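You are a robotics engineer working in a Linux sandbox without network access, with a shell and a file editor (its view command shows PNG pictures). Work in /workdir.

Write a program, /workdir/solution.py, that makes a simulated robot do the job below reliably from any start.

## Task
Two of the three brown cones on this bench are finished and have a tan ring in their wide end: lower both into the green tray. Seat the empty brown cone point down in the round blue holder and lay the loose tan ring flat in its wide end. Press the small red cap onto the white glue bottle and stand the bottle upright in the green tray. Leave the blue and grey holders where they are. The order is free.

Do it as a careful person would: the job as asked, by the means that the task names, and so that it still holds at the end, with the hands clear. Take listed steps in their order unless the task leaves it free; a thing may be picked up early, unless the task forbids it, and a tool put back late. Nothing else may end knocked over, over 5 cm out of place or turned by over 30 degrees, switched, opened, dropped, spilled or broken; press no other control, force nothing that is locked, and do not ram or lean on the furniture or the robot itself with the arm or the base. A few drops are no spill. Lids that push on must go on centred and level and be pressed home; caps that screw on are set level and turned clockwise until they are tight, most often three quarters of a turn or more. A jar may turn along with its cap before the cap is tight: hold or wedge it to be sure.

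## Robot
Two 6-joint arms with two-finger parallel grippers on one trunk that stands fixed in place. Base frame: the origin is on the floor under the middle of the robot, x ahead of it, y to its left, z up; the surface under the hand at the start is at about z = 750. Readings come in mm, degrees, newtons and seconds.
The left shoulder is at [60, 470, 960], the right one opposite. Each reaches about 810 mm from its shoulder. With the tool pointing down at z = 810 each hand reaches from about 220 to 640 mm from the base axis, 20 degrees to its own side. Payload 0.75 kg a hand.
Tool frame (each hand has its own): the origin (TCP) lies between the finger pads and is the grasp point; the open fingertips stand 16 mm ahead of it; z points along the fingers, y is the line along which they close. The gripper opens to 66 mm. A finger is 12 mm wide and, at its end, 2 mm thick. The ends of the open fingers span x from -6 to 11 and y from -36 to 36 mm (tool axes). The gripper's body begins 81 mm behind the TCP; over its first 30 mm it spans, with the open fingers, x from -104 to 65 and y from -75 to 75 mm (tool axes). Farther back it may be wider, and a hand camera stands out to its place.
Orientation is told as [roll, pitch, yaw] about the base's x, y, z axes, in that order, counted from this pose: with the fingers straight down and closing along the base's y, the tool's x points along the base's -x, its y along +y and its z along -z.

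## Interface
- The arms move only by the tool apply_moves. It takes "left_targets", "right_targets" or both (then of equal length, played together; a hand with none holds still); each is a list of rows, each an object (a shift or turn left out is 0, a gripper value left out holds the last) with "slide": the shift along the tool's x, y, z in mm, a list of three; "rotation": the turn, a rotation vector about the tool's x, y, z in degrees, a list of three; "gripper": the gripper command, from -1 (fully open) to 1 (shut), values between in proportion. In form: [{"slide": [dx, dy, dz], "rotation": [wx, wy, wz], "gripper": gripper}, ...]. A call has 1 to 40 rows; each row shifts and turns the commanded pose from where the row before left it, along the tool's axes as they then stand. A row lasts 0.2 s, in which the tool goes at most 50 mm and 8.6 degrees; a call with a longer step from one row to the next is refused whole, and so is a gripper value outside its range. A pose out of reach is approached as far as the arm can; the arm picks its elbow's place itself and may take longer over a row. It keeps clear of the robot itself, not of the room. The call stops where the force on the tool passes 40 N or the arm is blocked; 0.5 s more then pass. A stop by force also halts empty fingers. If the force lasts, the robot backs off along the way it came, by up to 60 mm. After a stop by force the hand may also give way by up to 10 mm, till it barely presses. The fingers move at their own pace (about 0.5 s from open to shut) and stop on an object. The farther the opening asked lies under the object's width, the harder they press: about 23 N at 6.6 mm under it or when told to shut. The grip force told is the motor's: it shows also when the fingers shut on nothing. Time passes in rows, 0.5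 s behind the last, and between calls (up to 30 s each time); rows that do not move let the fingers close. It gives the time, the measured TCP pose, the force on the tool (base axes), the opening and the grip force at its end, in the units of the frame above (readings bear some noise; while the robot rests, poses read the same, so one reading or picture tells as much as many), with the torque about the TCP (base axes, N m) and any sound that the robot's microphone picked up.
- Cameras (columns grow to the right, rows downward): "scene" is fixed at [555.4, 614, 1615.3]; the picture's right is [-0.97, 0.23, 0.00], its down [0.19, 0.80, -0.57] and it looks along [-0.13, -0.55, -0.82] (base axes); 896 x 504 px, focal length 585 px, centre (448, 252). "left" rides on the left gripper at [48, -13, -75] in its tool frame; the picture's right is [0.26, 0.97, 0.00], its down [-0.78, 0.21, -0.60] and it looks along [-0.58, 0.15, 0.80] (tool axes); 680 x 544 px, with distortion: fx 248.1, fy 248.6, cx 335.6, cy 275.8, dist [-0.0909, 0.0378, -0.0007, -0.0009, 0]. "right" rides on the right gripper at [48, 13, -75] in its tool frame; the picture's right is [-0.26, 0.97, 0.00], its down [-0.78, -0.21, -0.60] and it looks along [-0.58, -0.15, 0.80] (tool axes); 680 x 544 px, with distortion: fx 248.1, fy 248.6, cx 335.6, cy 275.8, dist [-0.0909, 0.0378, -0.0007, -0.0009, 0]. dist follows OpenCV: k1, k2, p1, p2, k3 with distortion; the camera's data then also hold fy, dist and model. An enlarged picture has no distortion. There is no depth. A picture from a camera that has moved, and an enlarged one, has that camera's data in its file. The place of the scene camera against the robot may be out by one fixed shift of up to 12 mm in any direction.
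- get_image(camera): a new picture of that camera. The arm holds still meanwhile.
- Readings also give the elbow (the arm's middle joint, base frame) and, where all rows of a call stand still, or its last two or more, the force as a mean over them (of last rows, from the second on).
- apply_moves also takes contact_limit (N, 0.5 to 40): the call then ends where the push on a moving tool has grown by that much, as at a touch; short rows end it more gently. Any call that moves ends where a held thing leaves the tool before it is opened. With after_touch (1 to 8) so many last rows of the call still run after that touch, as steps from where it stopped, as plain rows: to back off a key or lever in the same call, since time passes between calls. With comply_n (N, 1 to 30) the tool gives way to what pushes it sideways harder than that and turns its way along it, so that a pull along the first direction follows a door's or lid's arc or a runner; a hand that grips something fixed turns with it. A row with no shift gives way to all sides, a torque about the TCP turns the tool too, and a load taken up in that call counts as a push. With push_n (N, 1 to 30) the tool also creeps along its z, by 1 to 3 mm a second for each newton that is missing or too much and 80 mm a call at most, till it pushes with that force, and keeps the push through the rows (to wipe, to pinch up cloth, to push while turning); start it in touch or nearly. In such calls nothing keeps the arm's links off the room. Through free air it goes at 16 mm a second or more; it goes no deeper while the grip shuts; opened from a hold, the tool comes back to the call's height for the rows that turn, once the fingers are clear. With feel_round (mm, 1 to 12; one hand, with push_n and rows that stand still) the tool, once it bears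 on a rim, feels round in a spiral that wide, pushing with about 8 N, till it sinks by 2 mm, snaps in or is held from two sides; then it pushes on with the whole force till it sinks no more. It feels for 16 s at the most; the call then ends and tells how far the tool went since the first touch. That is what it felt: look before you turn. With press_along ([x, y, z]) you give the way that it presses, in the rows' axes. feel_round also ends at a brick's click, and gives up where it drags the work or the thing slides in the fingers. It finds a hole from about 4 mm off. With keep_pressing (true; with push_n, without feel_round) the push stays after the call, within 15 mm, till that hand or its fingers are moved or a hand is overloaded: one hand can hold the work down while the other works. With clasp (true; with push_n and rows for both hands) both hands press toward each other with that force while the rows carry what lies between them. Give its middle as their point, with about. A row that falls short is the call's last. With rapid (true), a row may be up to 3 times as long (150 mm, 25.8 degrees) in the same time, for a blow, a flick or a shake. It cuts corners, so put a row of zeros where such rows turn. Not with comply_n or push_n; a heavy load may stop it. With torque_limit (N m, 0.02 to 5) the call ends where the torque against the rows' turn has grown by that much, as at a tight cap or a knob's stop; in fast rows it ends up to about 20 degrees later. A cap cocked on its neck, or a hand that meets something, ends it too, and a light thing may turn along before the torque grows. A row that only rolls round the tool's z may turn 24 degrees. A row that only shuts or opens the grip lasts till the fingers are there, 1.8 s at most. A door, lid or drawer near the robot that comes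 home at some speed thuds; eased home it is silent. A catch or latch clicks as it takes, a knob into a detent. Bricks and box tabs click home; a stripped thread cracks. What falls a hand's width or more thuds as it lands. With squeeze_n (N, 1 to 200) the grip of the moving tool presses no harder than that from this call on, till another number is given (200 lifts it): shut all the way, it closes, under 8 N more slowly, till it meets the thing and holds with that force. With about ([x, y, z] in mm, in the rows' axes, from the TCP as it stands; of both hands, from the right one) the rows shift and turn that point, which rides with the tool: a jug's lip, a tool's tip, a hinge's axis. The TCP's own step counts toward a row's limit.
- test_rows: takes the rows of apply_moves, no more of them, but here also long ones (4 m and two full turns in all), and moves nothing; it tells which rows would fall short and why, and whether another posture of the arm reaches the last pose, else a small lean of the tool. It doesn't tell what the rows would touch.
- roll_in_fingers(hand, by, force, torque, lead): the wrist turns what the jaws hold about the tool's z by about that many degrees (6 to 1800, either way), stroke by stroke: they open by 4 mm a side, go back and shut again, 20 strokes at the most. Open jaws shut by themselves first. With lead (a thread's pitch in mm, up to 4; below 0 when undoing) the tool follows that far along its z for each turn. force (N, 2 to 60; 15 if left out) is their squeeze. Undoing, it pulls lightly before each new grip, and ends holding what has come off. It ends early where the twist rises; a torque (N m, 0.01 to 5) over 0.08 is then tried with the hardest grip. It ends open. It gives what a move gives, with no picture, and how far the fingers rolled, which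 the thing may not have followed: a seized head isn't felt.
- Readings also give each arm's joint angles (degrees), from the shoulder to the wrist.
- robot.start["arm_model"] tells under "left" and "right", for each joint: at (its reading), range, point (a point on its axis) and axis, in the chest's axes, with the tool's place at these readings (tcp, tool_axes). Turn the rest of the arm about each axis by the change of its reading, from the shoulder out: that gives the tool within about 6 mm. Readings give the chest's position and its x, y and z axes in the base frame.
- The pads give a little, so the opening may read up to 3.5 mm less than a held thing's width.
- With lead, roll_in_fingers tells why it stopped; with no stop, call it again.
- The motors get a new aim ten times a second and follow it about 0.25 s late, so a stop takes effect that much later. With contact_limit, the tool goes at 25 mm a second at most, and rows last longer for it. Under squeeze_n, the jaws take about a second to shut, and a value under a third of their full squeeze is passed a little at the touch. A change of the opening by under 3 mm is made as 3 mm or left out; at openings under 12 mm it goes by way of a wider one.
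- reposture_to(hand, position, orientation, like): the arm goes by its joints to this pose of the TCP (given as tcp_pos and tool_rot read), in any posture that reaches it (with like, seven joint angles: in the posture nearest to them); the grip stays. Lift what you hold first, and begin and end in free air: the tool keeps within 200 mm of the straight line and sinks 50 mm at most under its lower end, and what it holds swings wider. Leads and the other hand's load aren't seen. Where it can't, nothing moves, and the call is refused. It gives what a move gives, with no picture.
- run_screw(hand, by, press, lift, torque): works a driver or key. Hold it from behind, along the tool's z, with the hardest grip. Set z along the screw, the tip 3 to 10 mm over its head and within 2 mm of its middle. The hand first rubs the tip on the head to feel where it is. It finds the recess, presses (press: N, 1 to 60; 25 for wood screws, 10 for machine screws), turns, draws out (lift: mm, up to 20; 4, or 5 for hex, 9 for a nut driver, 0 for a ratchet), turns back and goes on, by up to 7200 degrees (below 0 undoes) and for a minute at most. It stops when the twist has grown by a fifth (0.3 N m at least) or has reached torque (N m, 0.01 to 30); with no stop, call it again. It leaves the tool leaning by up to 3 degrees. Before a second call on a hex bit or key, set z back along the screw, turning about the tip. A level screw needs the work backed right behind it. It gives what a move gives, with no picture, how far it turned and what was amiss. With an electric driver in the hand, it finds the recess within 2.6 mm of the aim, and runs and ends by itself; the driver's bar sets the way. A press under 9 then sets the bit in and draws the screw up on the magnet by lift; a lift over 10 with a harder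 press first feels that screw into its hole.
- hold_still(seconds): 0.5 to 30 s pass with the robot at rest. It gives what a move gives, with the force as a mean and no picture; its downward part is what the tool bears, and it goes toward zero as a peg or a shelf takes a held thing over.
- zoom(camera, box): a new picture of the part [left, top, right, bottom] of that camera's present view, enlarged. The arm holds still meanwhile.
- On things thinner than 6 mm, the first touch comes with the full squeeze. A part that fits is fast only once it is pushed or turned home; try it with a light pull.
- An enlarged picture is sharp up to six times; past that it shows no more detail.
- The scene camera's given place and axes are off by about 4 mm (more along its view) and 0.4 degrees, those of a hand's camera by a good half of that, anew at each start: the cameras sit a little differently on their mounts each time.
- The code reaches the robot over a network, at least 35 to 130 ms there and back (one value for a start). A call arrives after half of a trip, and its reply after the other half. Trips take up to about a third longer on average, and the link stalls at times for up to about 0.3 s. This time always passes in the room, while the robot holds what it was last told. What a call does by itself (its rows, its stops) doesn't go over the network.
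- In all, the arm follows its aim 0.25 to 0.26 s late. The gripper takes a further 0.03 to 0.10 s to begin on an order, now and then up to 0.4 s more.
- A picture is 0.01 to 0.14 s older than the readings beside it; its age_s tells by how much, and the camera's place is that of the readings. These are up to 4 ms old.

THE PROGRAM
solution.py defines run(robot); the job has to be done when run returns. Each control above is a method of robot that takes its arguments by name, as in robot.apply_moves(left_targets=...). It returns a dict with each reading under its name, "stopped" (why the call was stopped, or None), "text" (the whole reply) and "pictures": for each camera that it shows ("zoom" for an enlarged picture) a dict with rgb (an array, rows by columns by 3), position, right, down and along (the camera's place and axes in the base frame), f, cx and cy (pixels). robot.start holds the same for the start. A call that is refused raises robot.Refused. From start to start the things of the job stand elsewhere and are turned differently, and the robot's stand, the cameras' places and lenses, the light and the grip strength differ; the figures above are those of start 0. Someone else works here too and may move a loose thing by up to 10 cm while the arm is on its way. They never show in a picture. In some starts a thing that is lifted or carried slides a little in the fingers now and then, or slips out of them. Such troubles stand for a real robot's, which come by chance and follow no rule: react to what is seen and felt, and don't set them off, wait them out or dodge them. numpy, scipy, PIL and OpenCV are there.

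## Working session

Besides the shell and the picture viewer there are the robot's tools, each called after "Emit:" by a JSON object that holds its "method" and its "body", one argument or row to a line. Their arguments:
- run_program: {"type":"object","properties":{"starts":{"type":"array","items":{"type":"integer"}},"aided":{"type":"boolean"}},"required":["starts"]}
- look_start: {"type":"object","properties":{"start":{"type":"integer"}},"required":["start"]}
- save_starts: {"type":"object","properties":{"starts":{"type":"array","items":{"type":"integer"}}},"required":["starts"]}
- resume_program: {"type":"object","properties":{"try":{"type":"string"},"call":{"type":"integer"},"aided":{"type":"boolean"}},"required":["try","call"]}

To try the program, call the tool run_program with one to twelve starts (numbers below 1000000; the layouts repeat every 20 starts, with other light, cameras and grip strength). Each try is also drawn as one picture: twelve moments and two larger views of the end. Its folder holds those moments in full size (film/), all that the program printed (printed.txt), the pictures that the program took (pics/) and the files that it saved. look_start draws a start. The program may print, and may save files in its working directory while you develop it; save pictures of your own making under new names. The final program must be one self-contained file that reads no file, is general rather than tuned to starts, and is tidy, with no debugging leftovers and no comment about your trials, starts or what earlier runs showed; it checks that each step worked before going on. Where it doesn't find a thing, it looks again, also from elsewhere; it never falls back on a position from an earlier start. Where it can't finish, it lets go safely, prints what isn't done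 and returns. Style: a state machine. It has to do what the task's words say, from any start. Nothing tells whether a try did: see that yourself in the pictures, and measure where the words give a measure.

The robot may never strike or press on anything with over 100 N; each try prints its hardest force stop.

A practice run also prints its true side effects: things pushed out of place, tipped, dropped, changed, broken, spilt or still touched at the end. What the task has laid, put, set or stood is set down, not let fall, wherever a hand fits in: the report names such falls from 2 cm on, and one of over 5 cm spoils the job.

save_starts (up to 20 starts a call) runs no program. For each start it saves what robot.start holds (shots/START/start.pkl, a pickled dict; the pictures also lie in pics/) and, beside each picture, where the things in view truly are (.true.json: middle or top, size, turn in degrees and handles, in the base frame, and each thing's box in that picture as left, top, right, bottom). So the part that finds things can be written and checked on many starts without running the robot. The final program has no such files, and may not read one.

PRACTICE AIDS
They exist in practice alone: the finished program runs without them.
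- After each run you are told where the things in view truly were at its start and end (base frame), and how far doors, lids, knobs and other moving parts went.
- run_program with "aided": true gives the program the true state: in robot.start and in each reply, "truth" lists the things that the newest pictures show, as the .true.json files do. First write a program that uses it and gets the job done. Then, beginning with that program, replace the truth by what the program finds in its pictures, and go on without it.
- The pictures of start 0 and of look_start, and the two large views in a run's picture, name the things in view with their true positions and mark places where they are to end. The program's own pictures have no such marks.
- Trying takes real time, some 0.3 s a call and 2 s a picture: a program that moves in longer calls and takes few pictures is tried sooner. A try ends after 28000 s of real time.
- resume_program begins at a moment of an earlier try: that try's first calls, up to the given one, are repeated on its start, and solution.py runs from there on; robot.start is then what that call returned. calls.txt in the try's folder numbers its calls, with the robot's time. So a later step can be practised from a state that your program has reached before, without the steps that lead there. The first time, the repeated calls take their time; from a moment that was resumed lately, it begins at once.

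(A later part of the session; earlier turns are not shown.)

```bash
cd /workdir && cat src/g_job.py
```

```text
# ---------------------------------------------------------------- the job

STEPS = {"first cone": "tray", "second cone": "tray", "cap": "bottle", "bottle": "tray",
         "empty cone": "blue holder", "ring": "empty cone"}
UNDONE = {
    "first cone": "a finished cone is not in the tray",
    "second cone": "a finished cone is not in the tray",
    "cap": "the cap is not pressed onto the bottle",
    "bottle": "the bottle does not stand in the tray",
    "empty cone": "the empty cone is not seated in the blue holder",
    "ring": "the ring does not lie flat in its cone",
}
MOST_ATTEMPTS = 7
MOST_TROUBLES = 25
MOST_LOOKOUTS = 14
SEARCH_GRID = box((420, 640), (0, -200, 200, -400, 400), (BENCH_Z,))
COMFORTABLE = 16.0
CAP_FORCE = 27.0
GUIDING_GAP = 4.5  # opened by this much, the fingers let the ring slide down between them but not aside


class Job:
    """The state machine. Each state is a method that returns the next one."""

    def __init__(self, robot):
        self.world = World(robot)
        self.things = self.world.things
        self.attempts, self.troubles = collections.Counter(), 0
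        self.arm = self.thing = self.host = self.pick = self.place = self.origin = self.way_out = None
        self.hopeless, self.calibrated, self.reviewed = set(), False, False
        self.laid, self.fallen = [], set()

    def run(self):
        state = self.survey
        while state:
            try:
                state = state()
            except (Trouble, ValueError) as trouble:
                print(f"{state.__name__}: {trouble}")
                self.troubles += 1
                state = self.recover if self.troubles < MOST_TROUBLES else self.give_up
        undone = [UNDONE[name] for name in STEPS if not self.done(name)]
        print("Not done: " + "; ".join(undone) if undone else "The job is done.")

    # -------- what is known

    def known(self, name):
        return name in self.things and self.things[name].trust > 0

    def done(self, name):
        if not (self.known(name) and STEPS[name] in self.things):
            return False
        thing, host = self.things[name], self.things[STEPS[name]]
        if name == "ring":
            aside = np.hypot(*apply(thing.local, RING.centre)[:2])
            return thing.carrier is host and tilt(thing.local) < 8 and aside < 2.3
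        if name == "cap":
            return thing.carrier is host and self.world.snapped()
        if name == "empty cone":
            return thing.carrier is None and self.world.holder_of(thing) is host and self.world.seated(thing)
        return thing.carrier is None and self.world.in_tray(thing) and (thing.shape is CONE or tilt(thing.T) < 10)

    def fell(self, name):
        """Whether a thing of its shape has fallen, and this one is nowhere that something was set down."""
        thing = self.things[name]
        return thing.shape in self.fallen and all(np.linalg.norm(thing.middle - spot) > 35 for spot in self.laid)

    def ready(self, name):
        """Whether the step can be begun as things stand. What fell into its place is set down anew."""
        if not (self.known(name) and self.known(STEPS[name])) or self.done(name) and not self.fell(name):
            return False
        host = self.things[STEPS[name]]
        if name == "empty cone":
            return all(self.world.holder_of(t) is not host for t in self.things.values() if t.name != name)
        if name == "ring":
            return self.done("empty cone")
        return name != "cap" or tilt(host.T) < 10

    def doubtful(self):
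        """The names of the things that need another look."""
        certain = [t.name for t in self.things.values()
                   if t.trust >= 1 and (t.shape is not CONE or t.handled or t.tan_seen)]
        return [name for name in KINDS if name not in certain and name not in self.hopeless]

    def overlook(self, point, arms):
        arm, q = lookout(point, arms)
        go(self.world, arm, q)
        return self.world.view(arm.side)

    def views(self):
        """Views of the bench, for as long as something is missing: ever closer and from elsewhere."""
        world = self.world
        world.overview = world.view("scene")
        yield world.overview
        if not self.calibrated:
            for arm in world.arms.values():
                points = [t.position for t in self.things.values() if t.shape is CONE] or [np.r_[450, 0, BENCH_Z]]
                with contextlib.suppress(OutOfReach):
                    yield self.overlook(min(points, key=lambda p: np.linalg.norm(p - arm.shoulder)), [arm])
            self.calibrated = True
        visited = []
        while self.doubtful() and len(visited) < MOST_LOOKOUTS:
            points = [self.things[name].middle for name in self.doubtful() if name in self.things]
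            focus = points[0] if points else SEARCH_GRID[0]
            points += sorted(SEARCH_GRID, key=lambda p: np.linalg.norm(p - focus))
            points = [p for p in points if all(np.linalg.norm((p - v)[:2]) > 60 for v in visited)]
            if not points:
                break
            visited.append(np.r_[points[0][:2], BENCH_Z])
            yield world.zoom(visited[-1], 330)
            if self.doubtful():
                with contextlib.suppress(OutOfReach):
                    yield self.overlook(visited[-1], world.arms.values())

    def sight(self, wanted):
        """Looks through the working hand's camera and makes sure that nothing has moved."""
        world = self.world
        moved = world.look(world.view(self.arm.side), wanted)
        if not moved and wanted.trust <= 0:
            moved = world.look(world.zoom(wanted.middle, 330), wanted)
        if moved:
            raise Trouble(f"the {moved[0].name} has moved")
        if wanted.trust <= 0:
            raise Trouble(f"the {wanted.name} is gone")

    def holding(self):
        return self.arm.opening > KINDS[self.thing.name].widths[0]

    def check_hold(self):
        if not self.holding():
            raise Trouble(f"the fingers do not hold the {self.thing.name}")

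    def over_place(self, height):
        """The tool pose that holds the thing this high over its place."""
        return shifted(self.host.T @ self.place.pose, height * UP) @ inverse(self.thing.local)

    def sight_place(self):
        """Looks at the place and at the held thing, which must not have slid far since the plan."""
        planned = self.over_place(0)
        self.check_hold()
        self.sight(self.host)
        if (np.linalg.norm(difference(self.over_place(0), planned).reshape(2, 3), axis=1) > (12, 8)).any():
            raise Trouble(f"the {self.thing.name} has slid in the fingers")

    def let_go(self):
        arm, kind = self.arm, KINDS[self.thing.name]
        arm.grip(kind.opening)
        self.world.settle(self.thing)
        self.world.jostle(self.host)
        arm.held = None
        for thing in [self.thing] + self.world.riders(self.thing):
            thing.witnesses = {"hand": 0.6}
        self.way_out = backed(arm.T, kind.standoff)

    # -------- states

    def survey(self):
        for arm in self.world.arms.values():
            park(self.world, arm)
        for view in self.views():
            doubtful = self.doubtful()
            self.world.look(view)
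            for name in KINDS:
                if name in doubtful + self.doubtful():
                    self.world.find(view, name)
            self.world.sort_cones(view)
        self.hopeless.update(self.doubtful())
        return self.choose

    def choose(self):
        """Takes the first step that can be done in comfort, else the least awkward one."""
        options = []
        for name, host in STEPS.items():
            if self.ready(name) and self.attempts[name] < MOST_ATTEMPTS:
                way = plan_transfer(self.world, self.things[name], self.things[host])
                if way:
                    cost = way.cost + (2 * LAST_RESORT if name == "bottle" and not self.done("cap") else 0)
                    options.append((cost, name, way))
                    if cost < COMFORTABLE:
                        break
        if not options:
            return self.finish if self.reviewed else self.review
        _, name, self.pick = min(options)
        self.arm, self.thing, self.host = self.pick.arm, self.things[name], self.things[STEPS[name]]
        self.attempts[name] += 1
        self.hopeless.discard(name)
        self.reviewed = False
        return self.approach

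    def approach(self):
        arm, thing, grip, kind = self.arm, self.thing, self.pick.pose, kind_of(self.thing)
        arm.grip(kind.opening)
        go(self.world, arm, self.pick.q)
        self.sight(thing)
        self.way_out = backed(thing.T @ grip, kind.standoff)
        if arm.miss(self.way_out) > 4:
            arm.move(self.way_out)
        arm.move(backed(thing.T @ grip, 0.45 * kind.standoff), 12, 2.0)
        self.sight(thing)
        arm.move(thing.T @ grip, 10, 1.5)
        self.sight(thing)
        if arm.miss(thing.T @ grip) > 2:
            arm.move(thing.T @ grip, 10, 1.5)
        return self.centre if kind is LODGED_RING else self.grip

    def centre(self):
        """Draws a lodged ring to the middle of its cone, and a little beyond for the play in its hole."""
        way = apply(self.host.T, RING_SEAT * UP + RING.centre) - self.thing.middle
        self.arm.move(shifted(self.arm.T, way + 1.5 * unit(way * [1, 1, 0])), 4, 1.5)
        self.way_out = backed(self.arm.T, LODGED_RING.standoff)
        self.world.jostle(self.host)
        self.world.perch(self.thing)
        self.thing.witnesses = {"hand": 0.6}
        return self.check

    def grip(self):
        arm, thing = self.arm, self.thing
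        arm.grip(0)
        if not self.holding() or arm.opening > KINDS[thing.name].widths[1]:
            raise Trouble(f"the fingers have missed the {thing.name}")
        holder = self.world.holder_of(thing)
        if holder:
            socket = bearing(thing.T[:3, 0]) + (0 if self.world.seated(thing) else 30)
            holder.local = pose(holder.position, rot_z(socket))
            self.world.jostle(holder)
        thing.local, thing.carrier = inverse(closed_on(thing, arm.T)), arm
        arm.held, self.origin, self.way_out, thing.handled = thing, (thing.T, arm.T), None, True
        across = apply(thing.local, apply(inverse(thing.local), FINGER_TIP)[2] * UP)[1]
        thing.local = shifted(thing.local, [0, -across, 0])
        self.world.belief.restart(thing, GRIP_SLACK)
        arm.move(shifted(arm.T, KINDS[thing.name].lift * UP), 12)
        return self.carry

    def carry(self):
        self.check_hold()
        self.sight(self.host)
        self.place = plan_place(self.world, self.arm, self.thing, self.host, inverse(self.thing.local))
        if self.place is None:
            return self.put_back
        travel(self.world, self.arm, self.place.q)
        return self.lower

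    def lower(self):
        arm, hover = self.arm, hover_height(self.thing, self.host)
        self.sight_place()
        self.way_out = self.over_place(hover)
        arm.move(self.way_out, 12, 3.0)
        if self.host.shape is TRAY:
            arm.move(self.over_place(15), 12)
            self.sight_place()
            arm.move(self.over_place(0), 8, 2.0)
            return self.release
        for _ in range(3):
            arm.move(self.over_place(hover - 17), 8, 1.0)
            self.sight_place()
            if arm.miss(self.over_place(hover - 17)) < 1.5:
                break
        if self.thing.shape is CAP:
            return self.thread
        arm.move(self.over_place(0), 8, 1.0)
        return self.release

    def thread(self):
        """Feels the cap over the nozzle's tip, varying the aim in depth, which the camera judges least well."""
        arm, tip = self.arm, BOTTLE.height - CAP_SEAT
        for beyond in (-0.5, -2.0, 1.0):
            self.world.look(self.world.zoom(apply(self.host.T, CAP_SEAT * UP), 180))
            offset = beyond * unit((self.thing.position - arm.camera.position) * [1, 1, 0])
            arm.move(shifted(self.over_place(tip + 6), offset), 8, 1.0)
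            if arm.probe(shifted(self.over_place(tip - 10), offset)) < 5.5:
                return self.press
            arm.move(self.over_place(tip + 9), 6)
            self.world.jostle(self.host)
            self.sight_place()
        raise Trouble("the cap does not go over the nozzle")

    def press(self):
        arm = self.arm
        if arm.probe(self.over_place(4)) > 12:
            raise Trouble("the cap sticks on the nozzle")
        arm.move(self.over_place(4), 6, 1.5)
        seated = shifted(arm.T, apply(self.host.T, CAP_SEAT * UP) - self.thing.position)
        arm.press(seated, CAP_FORCE, self.world.snapped)
        if not self.world.snapped() and arm.T[2, 3] < seated[2, 3] - 8:
            raise Trouble("the bottle is not under the cap")
        return self.release

    def release(self):
        thing = self.thing
        self.check_hold()
        if thing.shape is RING:
            self.arm.grip(self.arm.opening + GUIDING_GAP)
        self.let_go()
        if thing.name in PERCHES:
            self.world.perch(thing)
        else:
            self.laid.append(thing.middle)
        return self.check

    def check(self):
        world = self.world
        self.arm.move(self.way_out, 10)
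        self.way_out = None
        world.look(world.view(self.arm.side), self.thing)
        if self.doubtful():
            world.look(world.zoom(self.thing.middle, 330))
        return self.survey if self.doubtful() else self.choose

    def review(self):
        """Looks the work over once more from close by."""
        self.hopeless.clear()
        for name in ("tray", "blue holder"):
            if self.known(name):
                with contextlib.suppress(OutOfReach):
                    self.world.look(self.overlook(self.things[name].position, self.world.arms.values()))
        self.reviewed = True
        return self.survey

    def put_back(self):
        """Sets the held thing down where it was taken; if it lay there, then where it can be taken better."""
        arm, thing = self.arm, self.thing
        rest, tool = self.origin
        relay = plan_relay(self.world, arm, self.host, rest, tool) if lying(thing.at(rest)) else None
        T = (relay.pose if relay else rest) @ inverse(thing.local)
        above = shifted(T, KINDS[thing.name].lift * UP)
        if relay or arm.miss(above) > 40:
            travel(self.world, arm, relay.q if relay else arm.nearest(above, self.pick.q))
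        arm.move(above, 12, 2.0)
        arm.move(T, 8, 2.0)
        self.let_go()
        return self.check

    def recover(self):
        arm, way_out, self.way_out = self.arm, self.way_out, None
        if arm is None:
            return self.survey
        if arm.held:
            arm.grip(0)
        if arm.held and not self.holding():
            height = self.thing.middle[2]
            self.let_go()
            self.way_out = None
            if self.thing.name not in PERCHES and height > self.thing.middle[2] + 15:
                self.fallen.add(self.thing.shape)
            for thing in [self.thing] + self.world.riders(self.thing):
                thing.witnesses = {}
        if not arm.held:
            arm.grip(KINDS[self.thing.name].opening)
        if way_out is not None:
            arm.move(way_out, 12)
        if arm.held:
            self.attempts[self.thing.name] += 1
            go_on = self.attempts[self.thing.name] < MOST_ATTEMPTS and self.known(self.host.name)
            return self.carry if go_on else self.put_back
        return self.survey

    def give_up(self):
        """Leaves the hands empty and as clear as they will go."""
        arm, thing = self.arm, self.thing
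        if arm and arm.held:
            with contextlib.suppress(Trouble):
                self.put_back()
            if arm.held:
                with contextlib.suppress(Trouble):
                    arm.probe(shifted(arm.T, (BENCH_Z - apply(thing.T, thing.shape.points)[:, 2].min()) * UP))
            with contextlib.suppress(Trouble):
                if arm.held:
                    self.let_go()
                arm.move(self.way_out, 10)
        return self.finish

    def finish(self):
        for arm in self.world.arms.values():
            with contextlib.suppress(Trouble):
                park(self.world, arm)
        return None


def run(robot):
    Job(robot).run()
```

```bash
cd /workdir && cat src/d_arm.py && cat src/c_vision.py
```

```text
# ---------------------------------------------------------------- arms
# Joints: waist, shoulder, elbow, forearm roll, wrist pitch, wrist roll.

SHOULDER = np.array([60.0, 470.0, 0.0])
UPPER_ARM = np.array([59.55, 0.0, 300.0])
FOREARM = 300.0
HAND = 199.8
FULLY_OPEN = 66.0
LOWEST_JOINTS = np.array([-110, -80, 42, -165, -98, -166])
HIGHEST_JOINTS = np.array([110, 63, 165, 165, 118, 166])
SINGULAR_PITCH = 12.0
STIFFNESS = np.array([2.0, 2.35, 2.6, 0.9, 0.6, 0.3])  # N m for each degree by which a joint trails
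ARM_SLACK = np.array([1.5, 1.0, 1.0, 3.0, 3.0, 3.0, 5.0, 5.0, 4.0])
ARM_DRIFT = np.array([0.1, 0.08, 0.08, 0.3, 0.25, 0.3, 0.3, 0.3, 0.3])
MOUNT_SLACK = np.array([3.0, 3.0, 3.0, 0.25, 0.25, 0.25])


class Trouble(Exception):
    """A step did not go as planned."""


class OutOfReach(Trouble):
    """The arm has no usable posture for a pose."""


def links(shoulder, q):
    """The poses of upper arm, forearm, wrist and tool."""
    upper = pose(shoulder, rot_z(q[0]) @ rot_y(q[1]))
    fore = upper @ pose(UPPER_ARM, rot_y(q[2]))
    wrist = fore @ pose(FOREARM * UP, rot_z(q[3]) @ rot_y(q[4]))
    return upper, fore, wrist, wrist @ pose(HAND * UP, rot_z(q[5]))


def joint_levers(shoulder, q):
    """The nudge about the base's origin that a degree of each joint gives the tool."""
    upper, fore, wrist, _ = links(shoulder, q)
    axes = np.array([UP, upper[:3, 1], fore[:3, 1], fore[:3, 2], wrist[:3, 1], wrist[:3, 2]])
    points = np.array([link[:3, 3] for link in (upper, upper, fore, wrist, wrist, wrist)])
    return np.c_[np.radians(np.cross(points, axes)), axes].T


def solutions(shoulder, T):
    """Joints for the tool poses, for both signs of the wrist pitch; NaN where out of reach."""
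    way = T[..., :3, 3] - HAND * T[..., :3, 2] - shoulder
    out, length = np.hypot(way[..., 0], way[..., 1]), np.linalg.norm(UPPER_ARM)
    cosine = ((way ** 2).sum(-1) - length ** 2 - FOREARM ** 2) / (2 * length * FOREARM)
    bend = np.arccos(np.where(np.abs(cosine) < 1, cosine, np.nan))
    lean = np.arctan2(out, way[..., 2]) - np.arctan2(FOREARM * np.sin(bend), length + FOREARM * np.cos(bend))
    crank = np.arctan2(UPPER_ARM[0], UPPER_ARM[2])
    arm = np.degrees([np.arctan2(way[..., 1], way[..., 0]), lean - crank, bend + crank])
    W = rot_y(-arm[1] - arm[2]) @ rot_z(-arm[0]) @ T[..., :3, :3]
    return np.array([np.stack([*arm, *np.degrees([np.arctan2(k * W[..., 1, 2], k * W[..., 0, 2]),
                                                  k * np.arccos(np.clip(W[..., 2, 2], -1, 1)),
                                                  np.arctan2(k * W[..., 2, 1], -k * W[..., 2, 0])])], -1)
                     for k in (1, -1)])


def row(A, B):
    """The row of apply_moves that leads from pose A to pose B."""
    step = inverse(A) @ B
    return {"slide": step[:3, 3].tolist(), "rotation": to_rotvec(step[:3, :3]).tolist()}


class Arm:
    """One arm. q holds the joints as read; T is the true tool pose, as far as pictures tell it."""

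    def __init__(self, robot, side, belief, sounds):
        self.robot, self.side, self.belief, self.sounds = robot, side, belief, sounds
        self.outward = 1 if side == "left" else -1
        self.signs = np.array([-self.outward, 1, 1, -self.outward, 1, -self.outward])
        self.shoulder = robot.start["chest position"] + self.outward * SHOULDER * [self.outward, 1, 1]
        self.errors = np.zeros(9)
        self.extra_lead = np.zeros((3, 6))
        self.q, self.held, self.in_step = None, None, False
        belief.restart(self, ARM_SLACK)
        self.note(robot.start)
        self.command = self.q + self.lead(self.q, 0)
        self.mount = inverse(self.read(self.q)) @ camera_pose(robot.start["pictures"][side])
        self.camera = Body(self.mount, self)
        belief.restart(self.camera, MOUNT_SLACK)

    def read(self, q):
        return links(self.shoulder, q)[3]

    def true(self, q):
        return shifted(self.read(q + self.errors[:6]), self.errors[6:])

    def solve(self, T):
        """The joint readings at which the tool is truly at the poses, for both wrist postures."""
        return solutions(self.shoulder, shifted(T, -self.errors[6:])) - self.errors[:6]

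    def nearest(self, T, q):
        options = self.solve(T)
        options[:, 3::2] = q[3::2] + wrap(options[:, 3::2] - q[3::2])
        if np.isnan(options).any():
            raise OutOfReach("out of reach")
        return options[np.abs(options - q).sum(1).argmin()]

    def levers(self):
        return {self: np.c_[joint_levers(self.shoulder + self.errors[6:], self.q + self.errors[:6]), np.eye(6, 3)]}

    def correct(self, step):
        self.errors = self.errors + step
        self.T = self.true(self.q)

    def take_pose(self, T, q):
        """Adopts the joints near q that give the tool pose as read, which is finer than they are."""
        J = np.linalg.solve(lever(T[:3, 3]), joint_levers(self.shoulder, q)) * np.repeat([1, 3], 3)[:, None]
        miss = difference(T, self.read(q)) * np.repeat([1, 3], 3)
        q = q + np.linalg.solve(J.T @ J + 0.05 * np.eye(6), J.T @ miss)
        if self.q is not None:
            self.belief.loosen(self, ARM_DRIFT * np.sqrt(min(np.abs(q - self.q).max() / 30, 2)))
        self.q, self.T = q, self.true(q)

    def note(self, reply):
        R = Rotation.from_euler("xyz", reply[f"{self.side}_tool_rot"], degrees=True).as_matrix()
        joints = np.delete(reply[f"{self.side}_joint angles"], 2) * self.signs
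        self.take_pose(pose(reply[f"{self.side}_tcp_pos"], R @ FINGERS_DOWN), joints)
        self.opening = reply[f"{self.side}_opening"]

    def blades(self, opening=None):
        half = (self.opening if opening is None else opening) / 2
        return [Thing("finger", BLADES[side], pose([0, side * half, 0]), self) for side in (1, -1)]

    def behind_blades(self, opening=None):
        half = (self.opening if opening is None else opening) / 2
        return [Thing("knuckle", KNUCKLES[side], pose([0, side * half, 0]), self) for side in (1, -1)] \
            + [Thing("palm", PALM, np.eye(4), self)]

    def hand(self, opening=None):
        return self.blades(opening) + self.behind_blades(opening) + [Thing("wrist", WRIST, np.eye(4), self)]

    def whole(self):
        upper, fore = links(self.shoulder, self.q)[:2]
        return self.hand() + [Thing("link", LINK, T) for T in (upper @ pose(UPPER_ARM * [0.4, 0, 0]), fore)]

    def lead(self, q, way):
        """How far the command must lie ahead of each joint to move it that way, or to hold it (0)."""
        upper, fore, wrist, tool = (link[:3, 3] @ level(q[0]) / 300 for link in links(np.zeros(3), q))
        on_shoulder = 0.45 * fore + 0.4 * wrist + 0.15 * tool - upper
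        on_elbow = 0.65 * wrist + 0.35 * tool - fore
        sag = np.array([0, 1.08 * on_shoulder, 0.4 * on_elbow, 0, 0, 0])
        friction = np.array([0.18, 0.55 + 0.6 * abs(on_shoulder), 0.5, 0.2, 0.35, 0.22])
        return way * friction - sag + self.extra_lead[way, np.arange(6)]

    def call(self, control, **arguments):
        try:
            reply = control(**arguments)
        except self.robot.Refused as refusal:
            raise Trouble(f"refused: {refusal}") from refusal
        self.note(reply)
        self.sounds += re.findall(r"\b(snap|pop)\b", reply["text"])
        if reply["stopped"] or np.abs(self.q - self.command).max() > 15:
            self.command, self.in_step = self.q + self.lead(self.q, 0), False
            raise Trouble(f"stopped: {reply['stopped'] or 'fell short'}")
        return reply

    def send(self, commands, pace):
        """Moves the command through these joint values, at most pace mm a row."""
        rows, ends = [], []
        previous = self.command
        for command in commands:
            mm, degrees = np.linalg.norm(difference(self.read(command), self.read(previous)).reshape(2, 3), axis=1)
            n = int(max(mm / pace, degrees / 6, np.abs(command - previous).max() / 7)) + 1
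            steps = np.linspace(previous, command, n + 1)
            rows += [row(self.read(a), self.read(b)) for a, b in zip(steps, steps[1:])]
            ends += list(steps[1:])
            previous = command
        for first in range(0, len(rows), 40):
            self.command = ends[:first + 40][-1]
            self.call(self.robot.apply_moves, **{f"{self.side}_targets": rows[first:first + 40]})

    def follow(self, path, learn=True):
        """Takes the joints along the path, one point a row, and leaves them at rest."""
        commands, previous = [], self.q
        total = np.abs(np.diff(np.vstack([self.q, path]), axis=0)).sum(0)
        way = np.zeros(6, int)
        for q in path:
            before, way = way, (np.sign(q - previous) * (total > [0.05, 0.05, 0.07, 0.2, 0.15, 0.4])).astype(int)
            if (way != before)[:3].any():
                commands.append(previous + self.lead(previous, way))
            commands.append(q + self.lead(q, way))
            previous = q
        self.send(commands + commands[-1:] * 2 + [previous + self.lead(previous, 0)], 45)
        if learn:
            extra = self.extra_lead[way, np.arange(6)] + 0.5 * (previous - self.q) * np.abs(way)
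            self.extra_lead[way, np.arange(6)] = np.clip(extra, -0.7, 0.7)

    def line(self, T, pace):
        """The joints on the straight way to the tool pose."""
        path = [self.q]
        for step in between(self.T, T, pace, 5):
            path.append(self.nearest(step, path[-1]))
        return np.array(path[1:])

    def swing(self, start, end, pace):
        """The joints on the straight way in joint space."""
        coarse = np.array([self.read(q)[:3, 3] for q in np.linspace(start, end, 7)])
        length = 6 * np.linalg.norm(np.diff(coarse, axis=0), axis=1).max()
        return np.linspace(start, end, int(max(length / pace, np.abs(end - start).max() / 6)) + 2)[1:]

    def miss(self, T):
        """How far the fingertips are from where they would be at the tool pose."""
        tips = box((4,), (-20, 20), (10,))
        return np.linalg.norm(apply(T, tips) - apply(self.T, tips), axis=1).max()

    def move(self, T, pace=20, tolerance=np.inf):
        """Goes straight to the tool pose and corrects itself until it is within the tolerance."""
        self.follow(self.line(T, pace))
        for _ in range(4):
            if self.miss(T) <= tolerance:
                break
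            self.follow(self.line(T, pace))
        return self.miss(T)

    def probe(self, T):
        """Goes gently down to the tool pose without insisting. Returns how far above it the tool stays."""
        self.follow(self.line(T, 4), learn=False)
        return self.T[2, 3] - T[2, 3]

    def press(self, T, force, until):
        """Presses straight down towards the tool pose, ever harder until told or up to this force.

        The soft joints would make the tool skid sideways, so each joint is given its own share of
        the load, and what the tool still strays from the vertical through T is corrected.
        """
        correction = np.zeros(6)
        for load in np.arange(3, force + 1, 3):
            q = self.nearest(shifted(T, (self.T[2, 3] - T[2, 3]) * UP), self.q)
            correction += 0.6 * (q - self.q)
            J = np.linalg.solve(lever(T[:3, 3]), joint_levers(self.shoulder, q))
            unloaded, share = q + self.lead(q, 0) + correction, -load * np.degrees(J[2]) / 1000 / STIFFNESS
            self.send([unloaded + share] * 2, 10)
            if until() or self.T[2, 3] < T[2, 3] - 10:
                break
        self.send([unloaded + share / 3] * 2, 10)

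    def reposture(self, q):
        command, before = q + self.lead(q, 0), self.command
        T, self.command = self.read(command), command
        try:
            self.call(self.robot.reposture_to, hand=self.side, position=T[:3, 3].tolist(),
                      orientation=Rotation.from_matrix(T[:3, :3] @ FINGERS_DOWN).as_euler("xyz", degrees=True).tolist(),
                      like=np.insert(command * self.signs, 2, 0).tolist())
        except Trouble:
            self.command = before if self.command is command else self.command
            raise
        self.in_step = True

    def grip(self, opening):
        value = float(np.clip(1 - 2 * opening / FULLY_OPEN, -1, 1))
        self.call(self.robot.apply_moves, **{f"{self.side}_targets": [{"gripper": value}, {}]})
# ---------------------------------------------------------------- vision

# For log(red / green), log(blue / green) and log brightness, all against the bench top: the range
# of each colour, and how far outside it the likeness has fallen to a half.
COLOURS = {
    "brown": ((0.16, 0.45, 0.10), (-0.30, 0.08, 0.15), (-3.2, -0.9, 0.35)),
    "tan": ((0.10, 0.30, 0.06), (-0.45, -0.14, 0.06), (-1.9, -0.1, 0.3)),
    "blue": ((-0.60, -0.17, 0.10), (0.24, 0.70, 0.10), (-2.2, -0.2, 0.4)),
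    "green": ((-0.90, -0.30, 0.14), (-0.42, -0.08, 0.10), (-0.45, 0.1, 0.5)),
    "red": ((0.75, 2.00, 0.25), (-0.45, 0.15, 0.20), (-3.4, -0.6, 0.4)),
    "grey": ((-0.17, 0.00, 0.08), (-0.04, 0.12, 0.06), (-1.6, -0.25, 0.3)),
    "white": ((-0.20, 0.05, 0.15), (-0.10, 0.12, 0.10), (-1.1, 0.3, 0.3)),
    "bench": ((-0.12, 0.17, 0.03), (-0.17, 0.12, 0.03), (-1.1, 0.8, 0.12)),
    "black": ((-0.30, 0.12, 0.06), (-0.25, 0.45, 0.06), (-5.0, -1.1, 0.2)),
}
PALE = {"white": 0.08, "grey": 0.12}
GRAZING = 0.22


def sample(image, uv):
    uv = np.asarray(uv, np.float32)
    flat = uv.reshape(len(uv), -1, 2)
    values = cv2.remap(image, flat, None, cv2.INTER_LINEAR, borderMode=cv2.BORDER_REPLICATE)
    return values.reshape(uv.shape[:-1] + image.shape[2:])


def bench_colour(rgb):
    """The colour of the pale bench top, which fills much of any overview."""
    pixels = cv2.blur(rgb, (5, 5))[::3, ::3].reshape(-1, 3).astype(float) + 1
    tint = np.log(pixels / pixels[:, 1:2])
    pale = ((np.abs(tint[:, 0]) < 0.2) & (np.abs(tint[:, 2] + 0.08) < 0.25)
            & (pixels[:, 1] > 90) & (pixels.max(1) < 235))
    if pale.sum() < 200:
        return np.array([160.0, 165.0, 150.0])
    return np.exp(np.median(tint[pale], axis=0)) * np.percentile(pixels[pale, 1], 60)


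def camera_pose(picture):
    axes = np.c_[picture["right"], picture["down"], picture["along"]]
    return pose(picture["position"], Rotation.from_matrix(axes).as_matrix())


class View:
    """A picture and the camera that took it. Blinds are things that only hide others."""

    def __init__(self, picture, camera, white, blinds, viewpoint):
        self.camera, self.blinds, self.viewpoint = camera, blinds, viewpoint
        self.f = np.array([picture["f"], picture.get("fy", picture["f"])])
        self.c = np.array([picture["cx"], picture["cy"]])
        self.dist = np.array(picture.get("dist", np.zeros(5)), float)
        self.rgb = picture["rgb"]
        self.size = np.array(self.rgb.shape[1::-1])
        balanced = (cv2.GaussianBlur(self.rgb.astype(np.float32), (0, 0), 0.7) + 1.5) / white.astype(np.float32)
        self.tone = np.sqrt(balanced)
        logs = np.log(balanced)
< truncated lines 308-361 >
...maximum(rays @ way, 0) ** 2 < thing.shape.radius ** 2).any():
                back = inverse(thing.T)
                limit = np.inf if thing.shape.colour == colour else 1.0
                hidden |= thing.shape.hides(apply(back, eye), apply(back, points), limit)
        return hidden

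    def covers(self, thing):
        way = apply(inverse(self.camera.T), thing.middle)
        return (np.abs(way[:2]) - 1.6 * thing.shape.radius < 0.6 * self.size / self.f * way[2]).all()


def spread(ends, out, spacing):
    """Evenly spaced points on the edges, each with its edge's outward direction."""
    reach = np.r_[0, np.cumsum(np.linalg.norm(ends[:, 1] - ends[:, 0], axis=1))]
    n = int(np.clip(reach[-1] / spacing, 8, 160))
    at = (np.arange(n) + 0.5) * reach[-1] / n
    k = np.searchsorted(reach, at) - 1
    t = ((at - reach[k]) / (reach[k + 1] - reach[k]))[:, None]
    return ends[k, 0] * (1 - t) + ends[k, 1] * t, out[k]


def silhouette(shape, eye, spacing):
    """Points on the edges that bound the shape and its hole, with directions off the shape."""
    points, outs = [np.zeros((0, 3))], [np.zeros((0, 3))]
    for part in shape.outlined:
        ends, out = part.outline(eye)
        if len(ends):
            p, out = spread(ends, out, spacing)
            free = np.ones(len(p), bool)
            for other in shape.outlined:
                if other is not part:
                    free &= np.isinf(other.entry(eye, p + 0.3 * out - eye))
            points.append(p[free])
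            outs.append(out[free])
    for rim, other in zip(shape.hole, shape.hole[::-1]):
        ends = np.stack([rim, np.roll(rim, -1, axis=0)], axis=1)
        out = unit(np.cross(ends[:, 0] - eye, ends[:, 1] - eye))
        out *= np.sign(((rim.mean(0) - rim) * out).sum(1))[:, None]
        p, out = spread(ends, out, spacing / 2)
        across = eye + (p - eye) * (other[0, 2] - eye[2]) / (rim[0, 2] - eye[2] + 1e-9)
        free = np.linalg.norm(across[:, :2], axis=1) < np.linalg.norm(other[0, :2])
        points.append(p[free])
        outs.append(out[free])
    return np.vstack(points), np.vstack(outs)


class Outline:
    """Points on a thing's outline that the view should show, given what else is there."""

    def __init__(self, view, thing, others=()):
        self.view, self.colour = view, thing.shape.colour
        self.eye, T = view.camera.position, thing.T
        points, outs = silhouette(thing.shape, apply(inverse(T), self.eye), max(2.5 * view.pixel(thing.middle), 1.0))
        self.total = max(len(points), 1)
        points, outs = apply(T, points), outs @ T[:3, :3].T
        keep = view.project(points)[1]
        if thing.shape is TRAY:
            keep &= unit(self.eye - points)[:, 2] > GRAZING
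        margin = 2.0 * view.pixel(points[keep])[:, None] * outs[keep]
        probes = np.vstack([points[keep] + margin, points[keep] - margin])
        keep[keep] = ~view.hidden(probes, [o for o in others if o is not thing], self.colour).reshape(2, -1).any(0)
        self.points, outs = points[keep], outs[keep]
        self.count = len(self.points)
        uv = view.project(self.points + 0.1 * np.eye(4, 3)[:, None])[0]
        self.uv, self.slope = uv[3], np.moveaxis(uv[:3] - uv[3], 0, -1) / 0.1
        along = np.einsum("nij,nj->ni", self.slope, np.cross(outs, self.points - self.eye))
        normal = unit(along[:, ::-1] * [1, -1])
        self.normal = normal * np.sign(np.einsum("ni,nij,nj->n", normal, self.slope, outs))[:, None]
        self.pixels_per_mm = np.linalg.norm(np.einsum("ni,nij->nj", self.normal, self.slope), axis=1)

    def flow(self):
        """How each point moves in the picture with a small nudge about the base's origin."""
        return np.concatenate([self.slope, np.radians(np.cross(self.points[:, None], self.slope))], axis=2)

    def measure(self, reach):
        """How far outward the true edge lies at each point, and how sure that is."""
        offsets = np.arange(-reach - 3, reach + 3.1, 0.5)
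        uv = self.uv[:, None] + offsets[:, None] * self.normal[:, None]
        sideways = self.normal[:, None, ::-1] * [1, -1]
        tone = sum(sample(self.view.tone, uv + k * sideways) for k in (-1, 0, 1)) / 3
        like = sum(sample(self.view.likeness(self.colour), uv + k * sideways) for k in (-1, 0, 1)) / 3
        step = np.linalg.norm(tone[:, 7:-5] - tone[:, 5:-7], axis=-1)
        inner = np.maximum(like[:, 3:-11], like[:, 1:-13])
        outer = np.minimum(like[:, 11:-3], like[:, 13:-1])
        if self.colour in PALE:
            step = np.hypot(step, 0.05 * np.maximum(like[:, 5:-7] - like[:, 7:-5], 0))
            fitting, faint = (0.2 + 0.8 * inner) * (1 - 0.5 * outer), 0.015
        else:
            fitting, faint = np.minimum(2 * inner, 1) * np.clip(1.85 - 1.7 * outer / inner, 0.1, 1), 0.04
        offsets, before, at, after = offsets[7:-7], step[:, :-2], step[:, 1:-1], step[:, 2:]
        worth = fitting * at ** 2 / (at ** 2 + faint ** 2) * (at >= before) * (at > after)
        liking = worth * (at + 0.02) ** 0.3 * np.exp(-0.5 * (offsets / reach) ** 2)
        peaks = offsets + 0.5 * np.clip(0.5 * (after - before) / np.maximum(2 * at - before - after, 1e-6), -0.5, 0.5)
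        best = np.arange(self.count), liking.argmax(1)
        return peaks[best], worth[best]

    def agreement(self):
        """From 0 to 1, how well the picture bears the outline out."""
        if self.count < 8:
            return 0.0
        offset, worth = self.measure(4)
        return float(np.mean(np.minimum(1.5 * worth, 1) * np.exp(-(offset / (1 + 0.5 * self.pixels_per_mm)) ** 4)))


class Fit:
    """Corrects a belief so that the outlines of some things meet the edges in one view."""

    def __init__(self, belief, view, things, others):
        self.belief, self.view, self.things = belief, view, list(things)
        self.others = self.things + [o for o in others if o not in self.things] + view.blinds
        self.before = [(owner, dict(vars(owner))) for owner in belief.spans]
        self.root = np.linalg.cholesky(belief.covariance)
        self.moved = np.zeros(len(self.root))
        self.remaining = np.eye(len(self.root))

    def outlines(self):
        """Each outline in sight, with how its points move for each unit of the belief's doubt."""
        camera = self.belief.levers(self.view.camera)
        for thing in self.things:
            outline = Outline(self.view, thing, self.others)
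            if outline.count >= 8:
                yield outline, outline.flow() @ ((self.belief.levers(thing) - camera) @ self.root)

    def step(self, step):
        self.moved += step
        self.belief.correct(self.root @ step)

    def search(self):
        """Lays the outlines roughly on their colours, where the doubt is too wide for edges."""
        found = [(o, flow, slice(None, None, max(1, o.count // 36))) for o, flow in self.outlines()
                 if o.colour != "black"]
        if not found:
            return
        flows = np.vstack([np.vstack(flow[some]) for _, flow, some in found])
        sizes, ways = np.linalg.svd(flows / np.sqrt(len(flows) / 2), full_matrices=False)[1:]
        ways, random = ways[:6], np.random.default_rng(0)
        mean, scatter = np.zeros(6), 1.2 * np.eye(6)
        for blur in (8, 5, 3, 2, 2):
            if sizes[0] < max(blur, 3):
                continue
            tries = mean + random.standard_normal((800, 6)) @ scatter.T
            tries[0] = mean
            score = -0.01 * ((tries + ways @ self.moved) ** 2).sum(1)
            for outline, flow, some in found:
                uv = outline.uv[some] + np.moveaxis(flow[some] @ ways.T @ tries.T, -1, 0)
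                like, depth = self.view.likeness(outline.colour, blur), 0.8 * blur * outline.normal[some]
                contrast = sample(like, uv - depth) - sample(like, uv + depth)
                score += contrast.mean(1) * min(1.0, outline.count / 40)
            best = tries[np.argsort(-score)[:32]]
            mean = best[:8].mean(0)
            scatter = 1.2 * np.linalg.cholesky(np.cov(best.T) + 1e-4 * np.eye(6))
        self.step(mean @ ways)

    def refine(self, reaches=(10, 6, 4, 3)):
        """Robust least squares. Each outline may also swell and shift a little, as no model is exact."""
        n = len(self.moved)
        for reach in reaches:
            found = list(self.outlines())
            if not found:
                break
            rows, offsets, worths, noises = [], [], [], []
            for k, (outline, flow) in enumerate(found):
                noise = 0.4 + 0.2 * outline.pixels_per_mm
                own = np.zeros((outline.count, len(found), 3))
                own[:, k] = noise[:, None] * np.c_[np.ones(outline.count), 0.5 * outline.normal]
                rows.append(np.c_[np.einsum("ni,nij->nj", outline.normal, flow), own.reshape(outline.count, -1)])
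                offset, worth = outline.measure(reach)
                offsets.append(offset)
                worths.append(worth * min(1.0, 20.0 / outline.count))
                noises.append(noise)
            J, offset, worth, noise = (np.concatenate(x) for x in (rows, offsets, worths, noises))
            step, moved = np.zeros(J.shape[1]), np.r_[self.moved, np.zeros(3 * len(found))]
            for width in (reach, reach / 2, reach / 3, reach / 4):
                weight = worth / noise ** 2 / (1 + ((offset - J @ step) / np.maximum(width, noise)) ** 2) ** 2
                information = J.T @ (J * weight[:, None]) + np.eye(len(step))
                step = np.linalg.solve(information, J.T @ (weight * offset) - moved)
            self.remaining = np.linalg.inv(information)[:n, :n]
            self.step(step[:n])
        for thing in self.things:
            outline = Outline(self.view, thing, self.others)
            thing.seen, thing.quality = outline.count / outline.total, outline.agreement()
        for rider in self.things:
            if rider.carrier in self.things and rider.seen > 0.3:
                rider.carrier.quality += max(rider.quality - rider.carrier.quality, 0) / 2

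    def keep(self):
        covariance = self.root @ self.remaining @ self.root.T
        self.belief.covariance = (covariance + covariance.T) / 2 + 1e-9 * np.eye(len(covariance))

    def undo(self):
        for owner, state in self.before:
            vars(owner).update(state, **{key: vars(owner)[key] for key in ("seen", "quality") if key in state})


def unexplained(view, colour, others):
    """The colour's likeness, without what known things account for."""
    like = view.likeness(colour) ** (1 if colour in PALE else 2)
    for other in others:
        if other.shape is not TRAY and (other.shape.colour == colour or colour in ("tan", "white")):
            for part in other.shape.parts:
                uv, inside = view.project(apply(other.T, part.points))
                if inside.any():
                    corners = np.clip(uv, -5000, 5000).round().astype(np.int32)
                    cv2.fillConvexPoly(like, cv2.convexHull(corners), 0.0)
    return like


def hunches(view, thing, others, rests, low, high):
    """Poses, best first, at which the thing's outline would fall on edges of its colour."""
    shape = thing.shape
    step = max(2.5, shape.radius / 15)
    grid = step * (box(range(20), range(20), (9.5,)) - 9.5)
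    half, top = 10 * step + shape.radius / 2, max(apply(rest, shape.points)[:, 2].max() for rest in rests)
    corners = box((-half, half), (-half, half), (0, top))
    like = unexplained(view, shape.colour, others)
    found, blurred = [], {}
    for x, y in itertools.product(*(np.arange(a + 10 * step, b + 10 * step, 20 * step) for a, b in zip(low, high))):
        anchor = np.array([x, y, BENCH_Z])
        uv, inside = view.project(anchor + np.r_[corners, grid[::21]])
        if not inside.any():
            continue
        (left, top), (right, bottom) = np.clip([uv.min(0), uv.max(0)], 0, view.size).astype(int)
        if like[top:bottom, left:right].sum() * view.pixel(anchor) ** 2 < 0.1 * shape.radius ** 2:
            continue
        blur = int(np.clip(round(0.5 * step / view.pixel(anchor)), 1, 8))
        if blur not in blurred:
            blurred[blur] = cv2.GaussianBlur(like, (0, 0), 0.8 * blur)
        for rest in rests:
            outline = Outline(view, thing.at(shifted(rest, anchor)))
            if outline.count < 8:
                continue
            some = slice(None, None, max(1, outline.count // 28))
            uv, inside = view.project(outline.points[some] + grid[:, None])
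            inner, outer = (sample(blurred[blur], uv + side * blur * outline.normal[some]) for side in (-1.3, 1.3))
            score = ((inner - outer) * inside).mean(1) * np.sqrt(outline.count / outline.total)
            found.append((score.max(), shifted(rest, anchor + grid[score.argmax()])))
    best = []
    for score, T in sorted(found, key=lambda item: -item[0]):
        alike = sum(np.linalg.norm(apply(T, shape.centre) - apply(B, shape.centre)) < shape.radius / 2 for B in best)
        if score > 0.08 and alike < 4 and len(best) < 12:
            best.append(T)
    return best


def merit(thing):
    return thing.quality * min(1.0, 0.4 + thing.seen) * (thing.seen > 0.2)


def astray(thing):
    return thing.seen > 0.15 and thing.quality < 0.28


def try_out(view, trial, slack, others, riders=(), search=False):
    """Fits a trial pose, along with what rides on the thing, without changing what is believed."""
    belief = Belief()
    belief.restart(trial, slack)
    copies = [Thing(rider.name, rider.shape, rider.local, trial) for rider in riders]
    fit = Fit(belief, view, [trial] + copies, others)
    if search:
        fit.search()
    fit.refine((6, 4, 3))
    return trial


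def grounded(view, thing, others):
    """Whether the view shows bench or tray around the thing, as opposed to the room beyond."""
    points = loop(thing.shape.radius + 12, BENCH_Z) + thing.middle * [1, 1, 0]
    uv, inside = view.project(points)
    inside &= ~view.hidden(points, others + view.blinds + [thing])
    ground = np.maximum(*(sample(view.likeness(colour), uv) for colour in ("bench", "green")))
    return inside.sum() < 6 or ground[inside].mean() > 0.45


def detect(view, thing, riders, others, rests, low, high):
    """The thing at poses that fit the view, between two corners of the bench.

    If something rides on it, that is looked for instead, as it stands out better.
    """
    mark, offset = (riders[0], riders[0].local) if riders else (thing, np.eye(4))
    rests = [shifted(rest @ offset, -apply(rest @ offset, mark.centre) * [1, 1, 0]) for rest in rests]
    slack = [0.15 * thing.shape.radius + 3] * 2 + [max(2, thing.shape.radius / 25), 0.5, 0.5, 12]
    for T in hunches(view, mark, others, rests, low, high):
        trial = try_out(view, thing.at(T @ inverse(offset)), slack, others, riders)
        if (low < trial.middle[:2]).all() and (trial.middle[:2] < high).all() and grounded(view, trial, others):
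            yield trial
```

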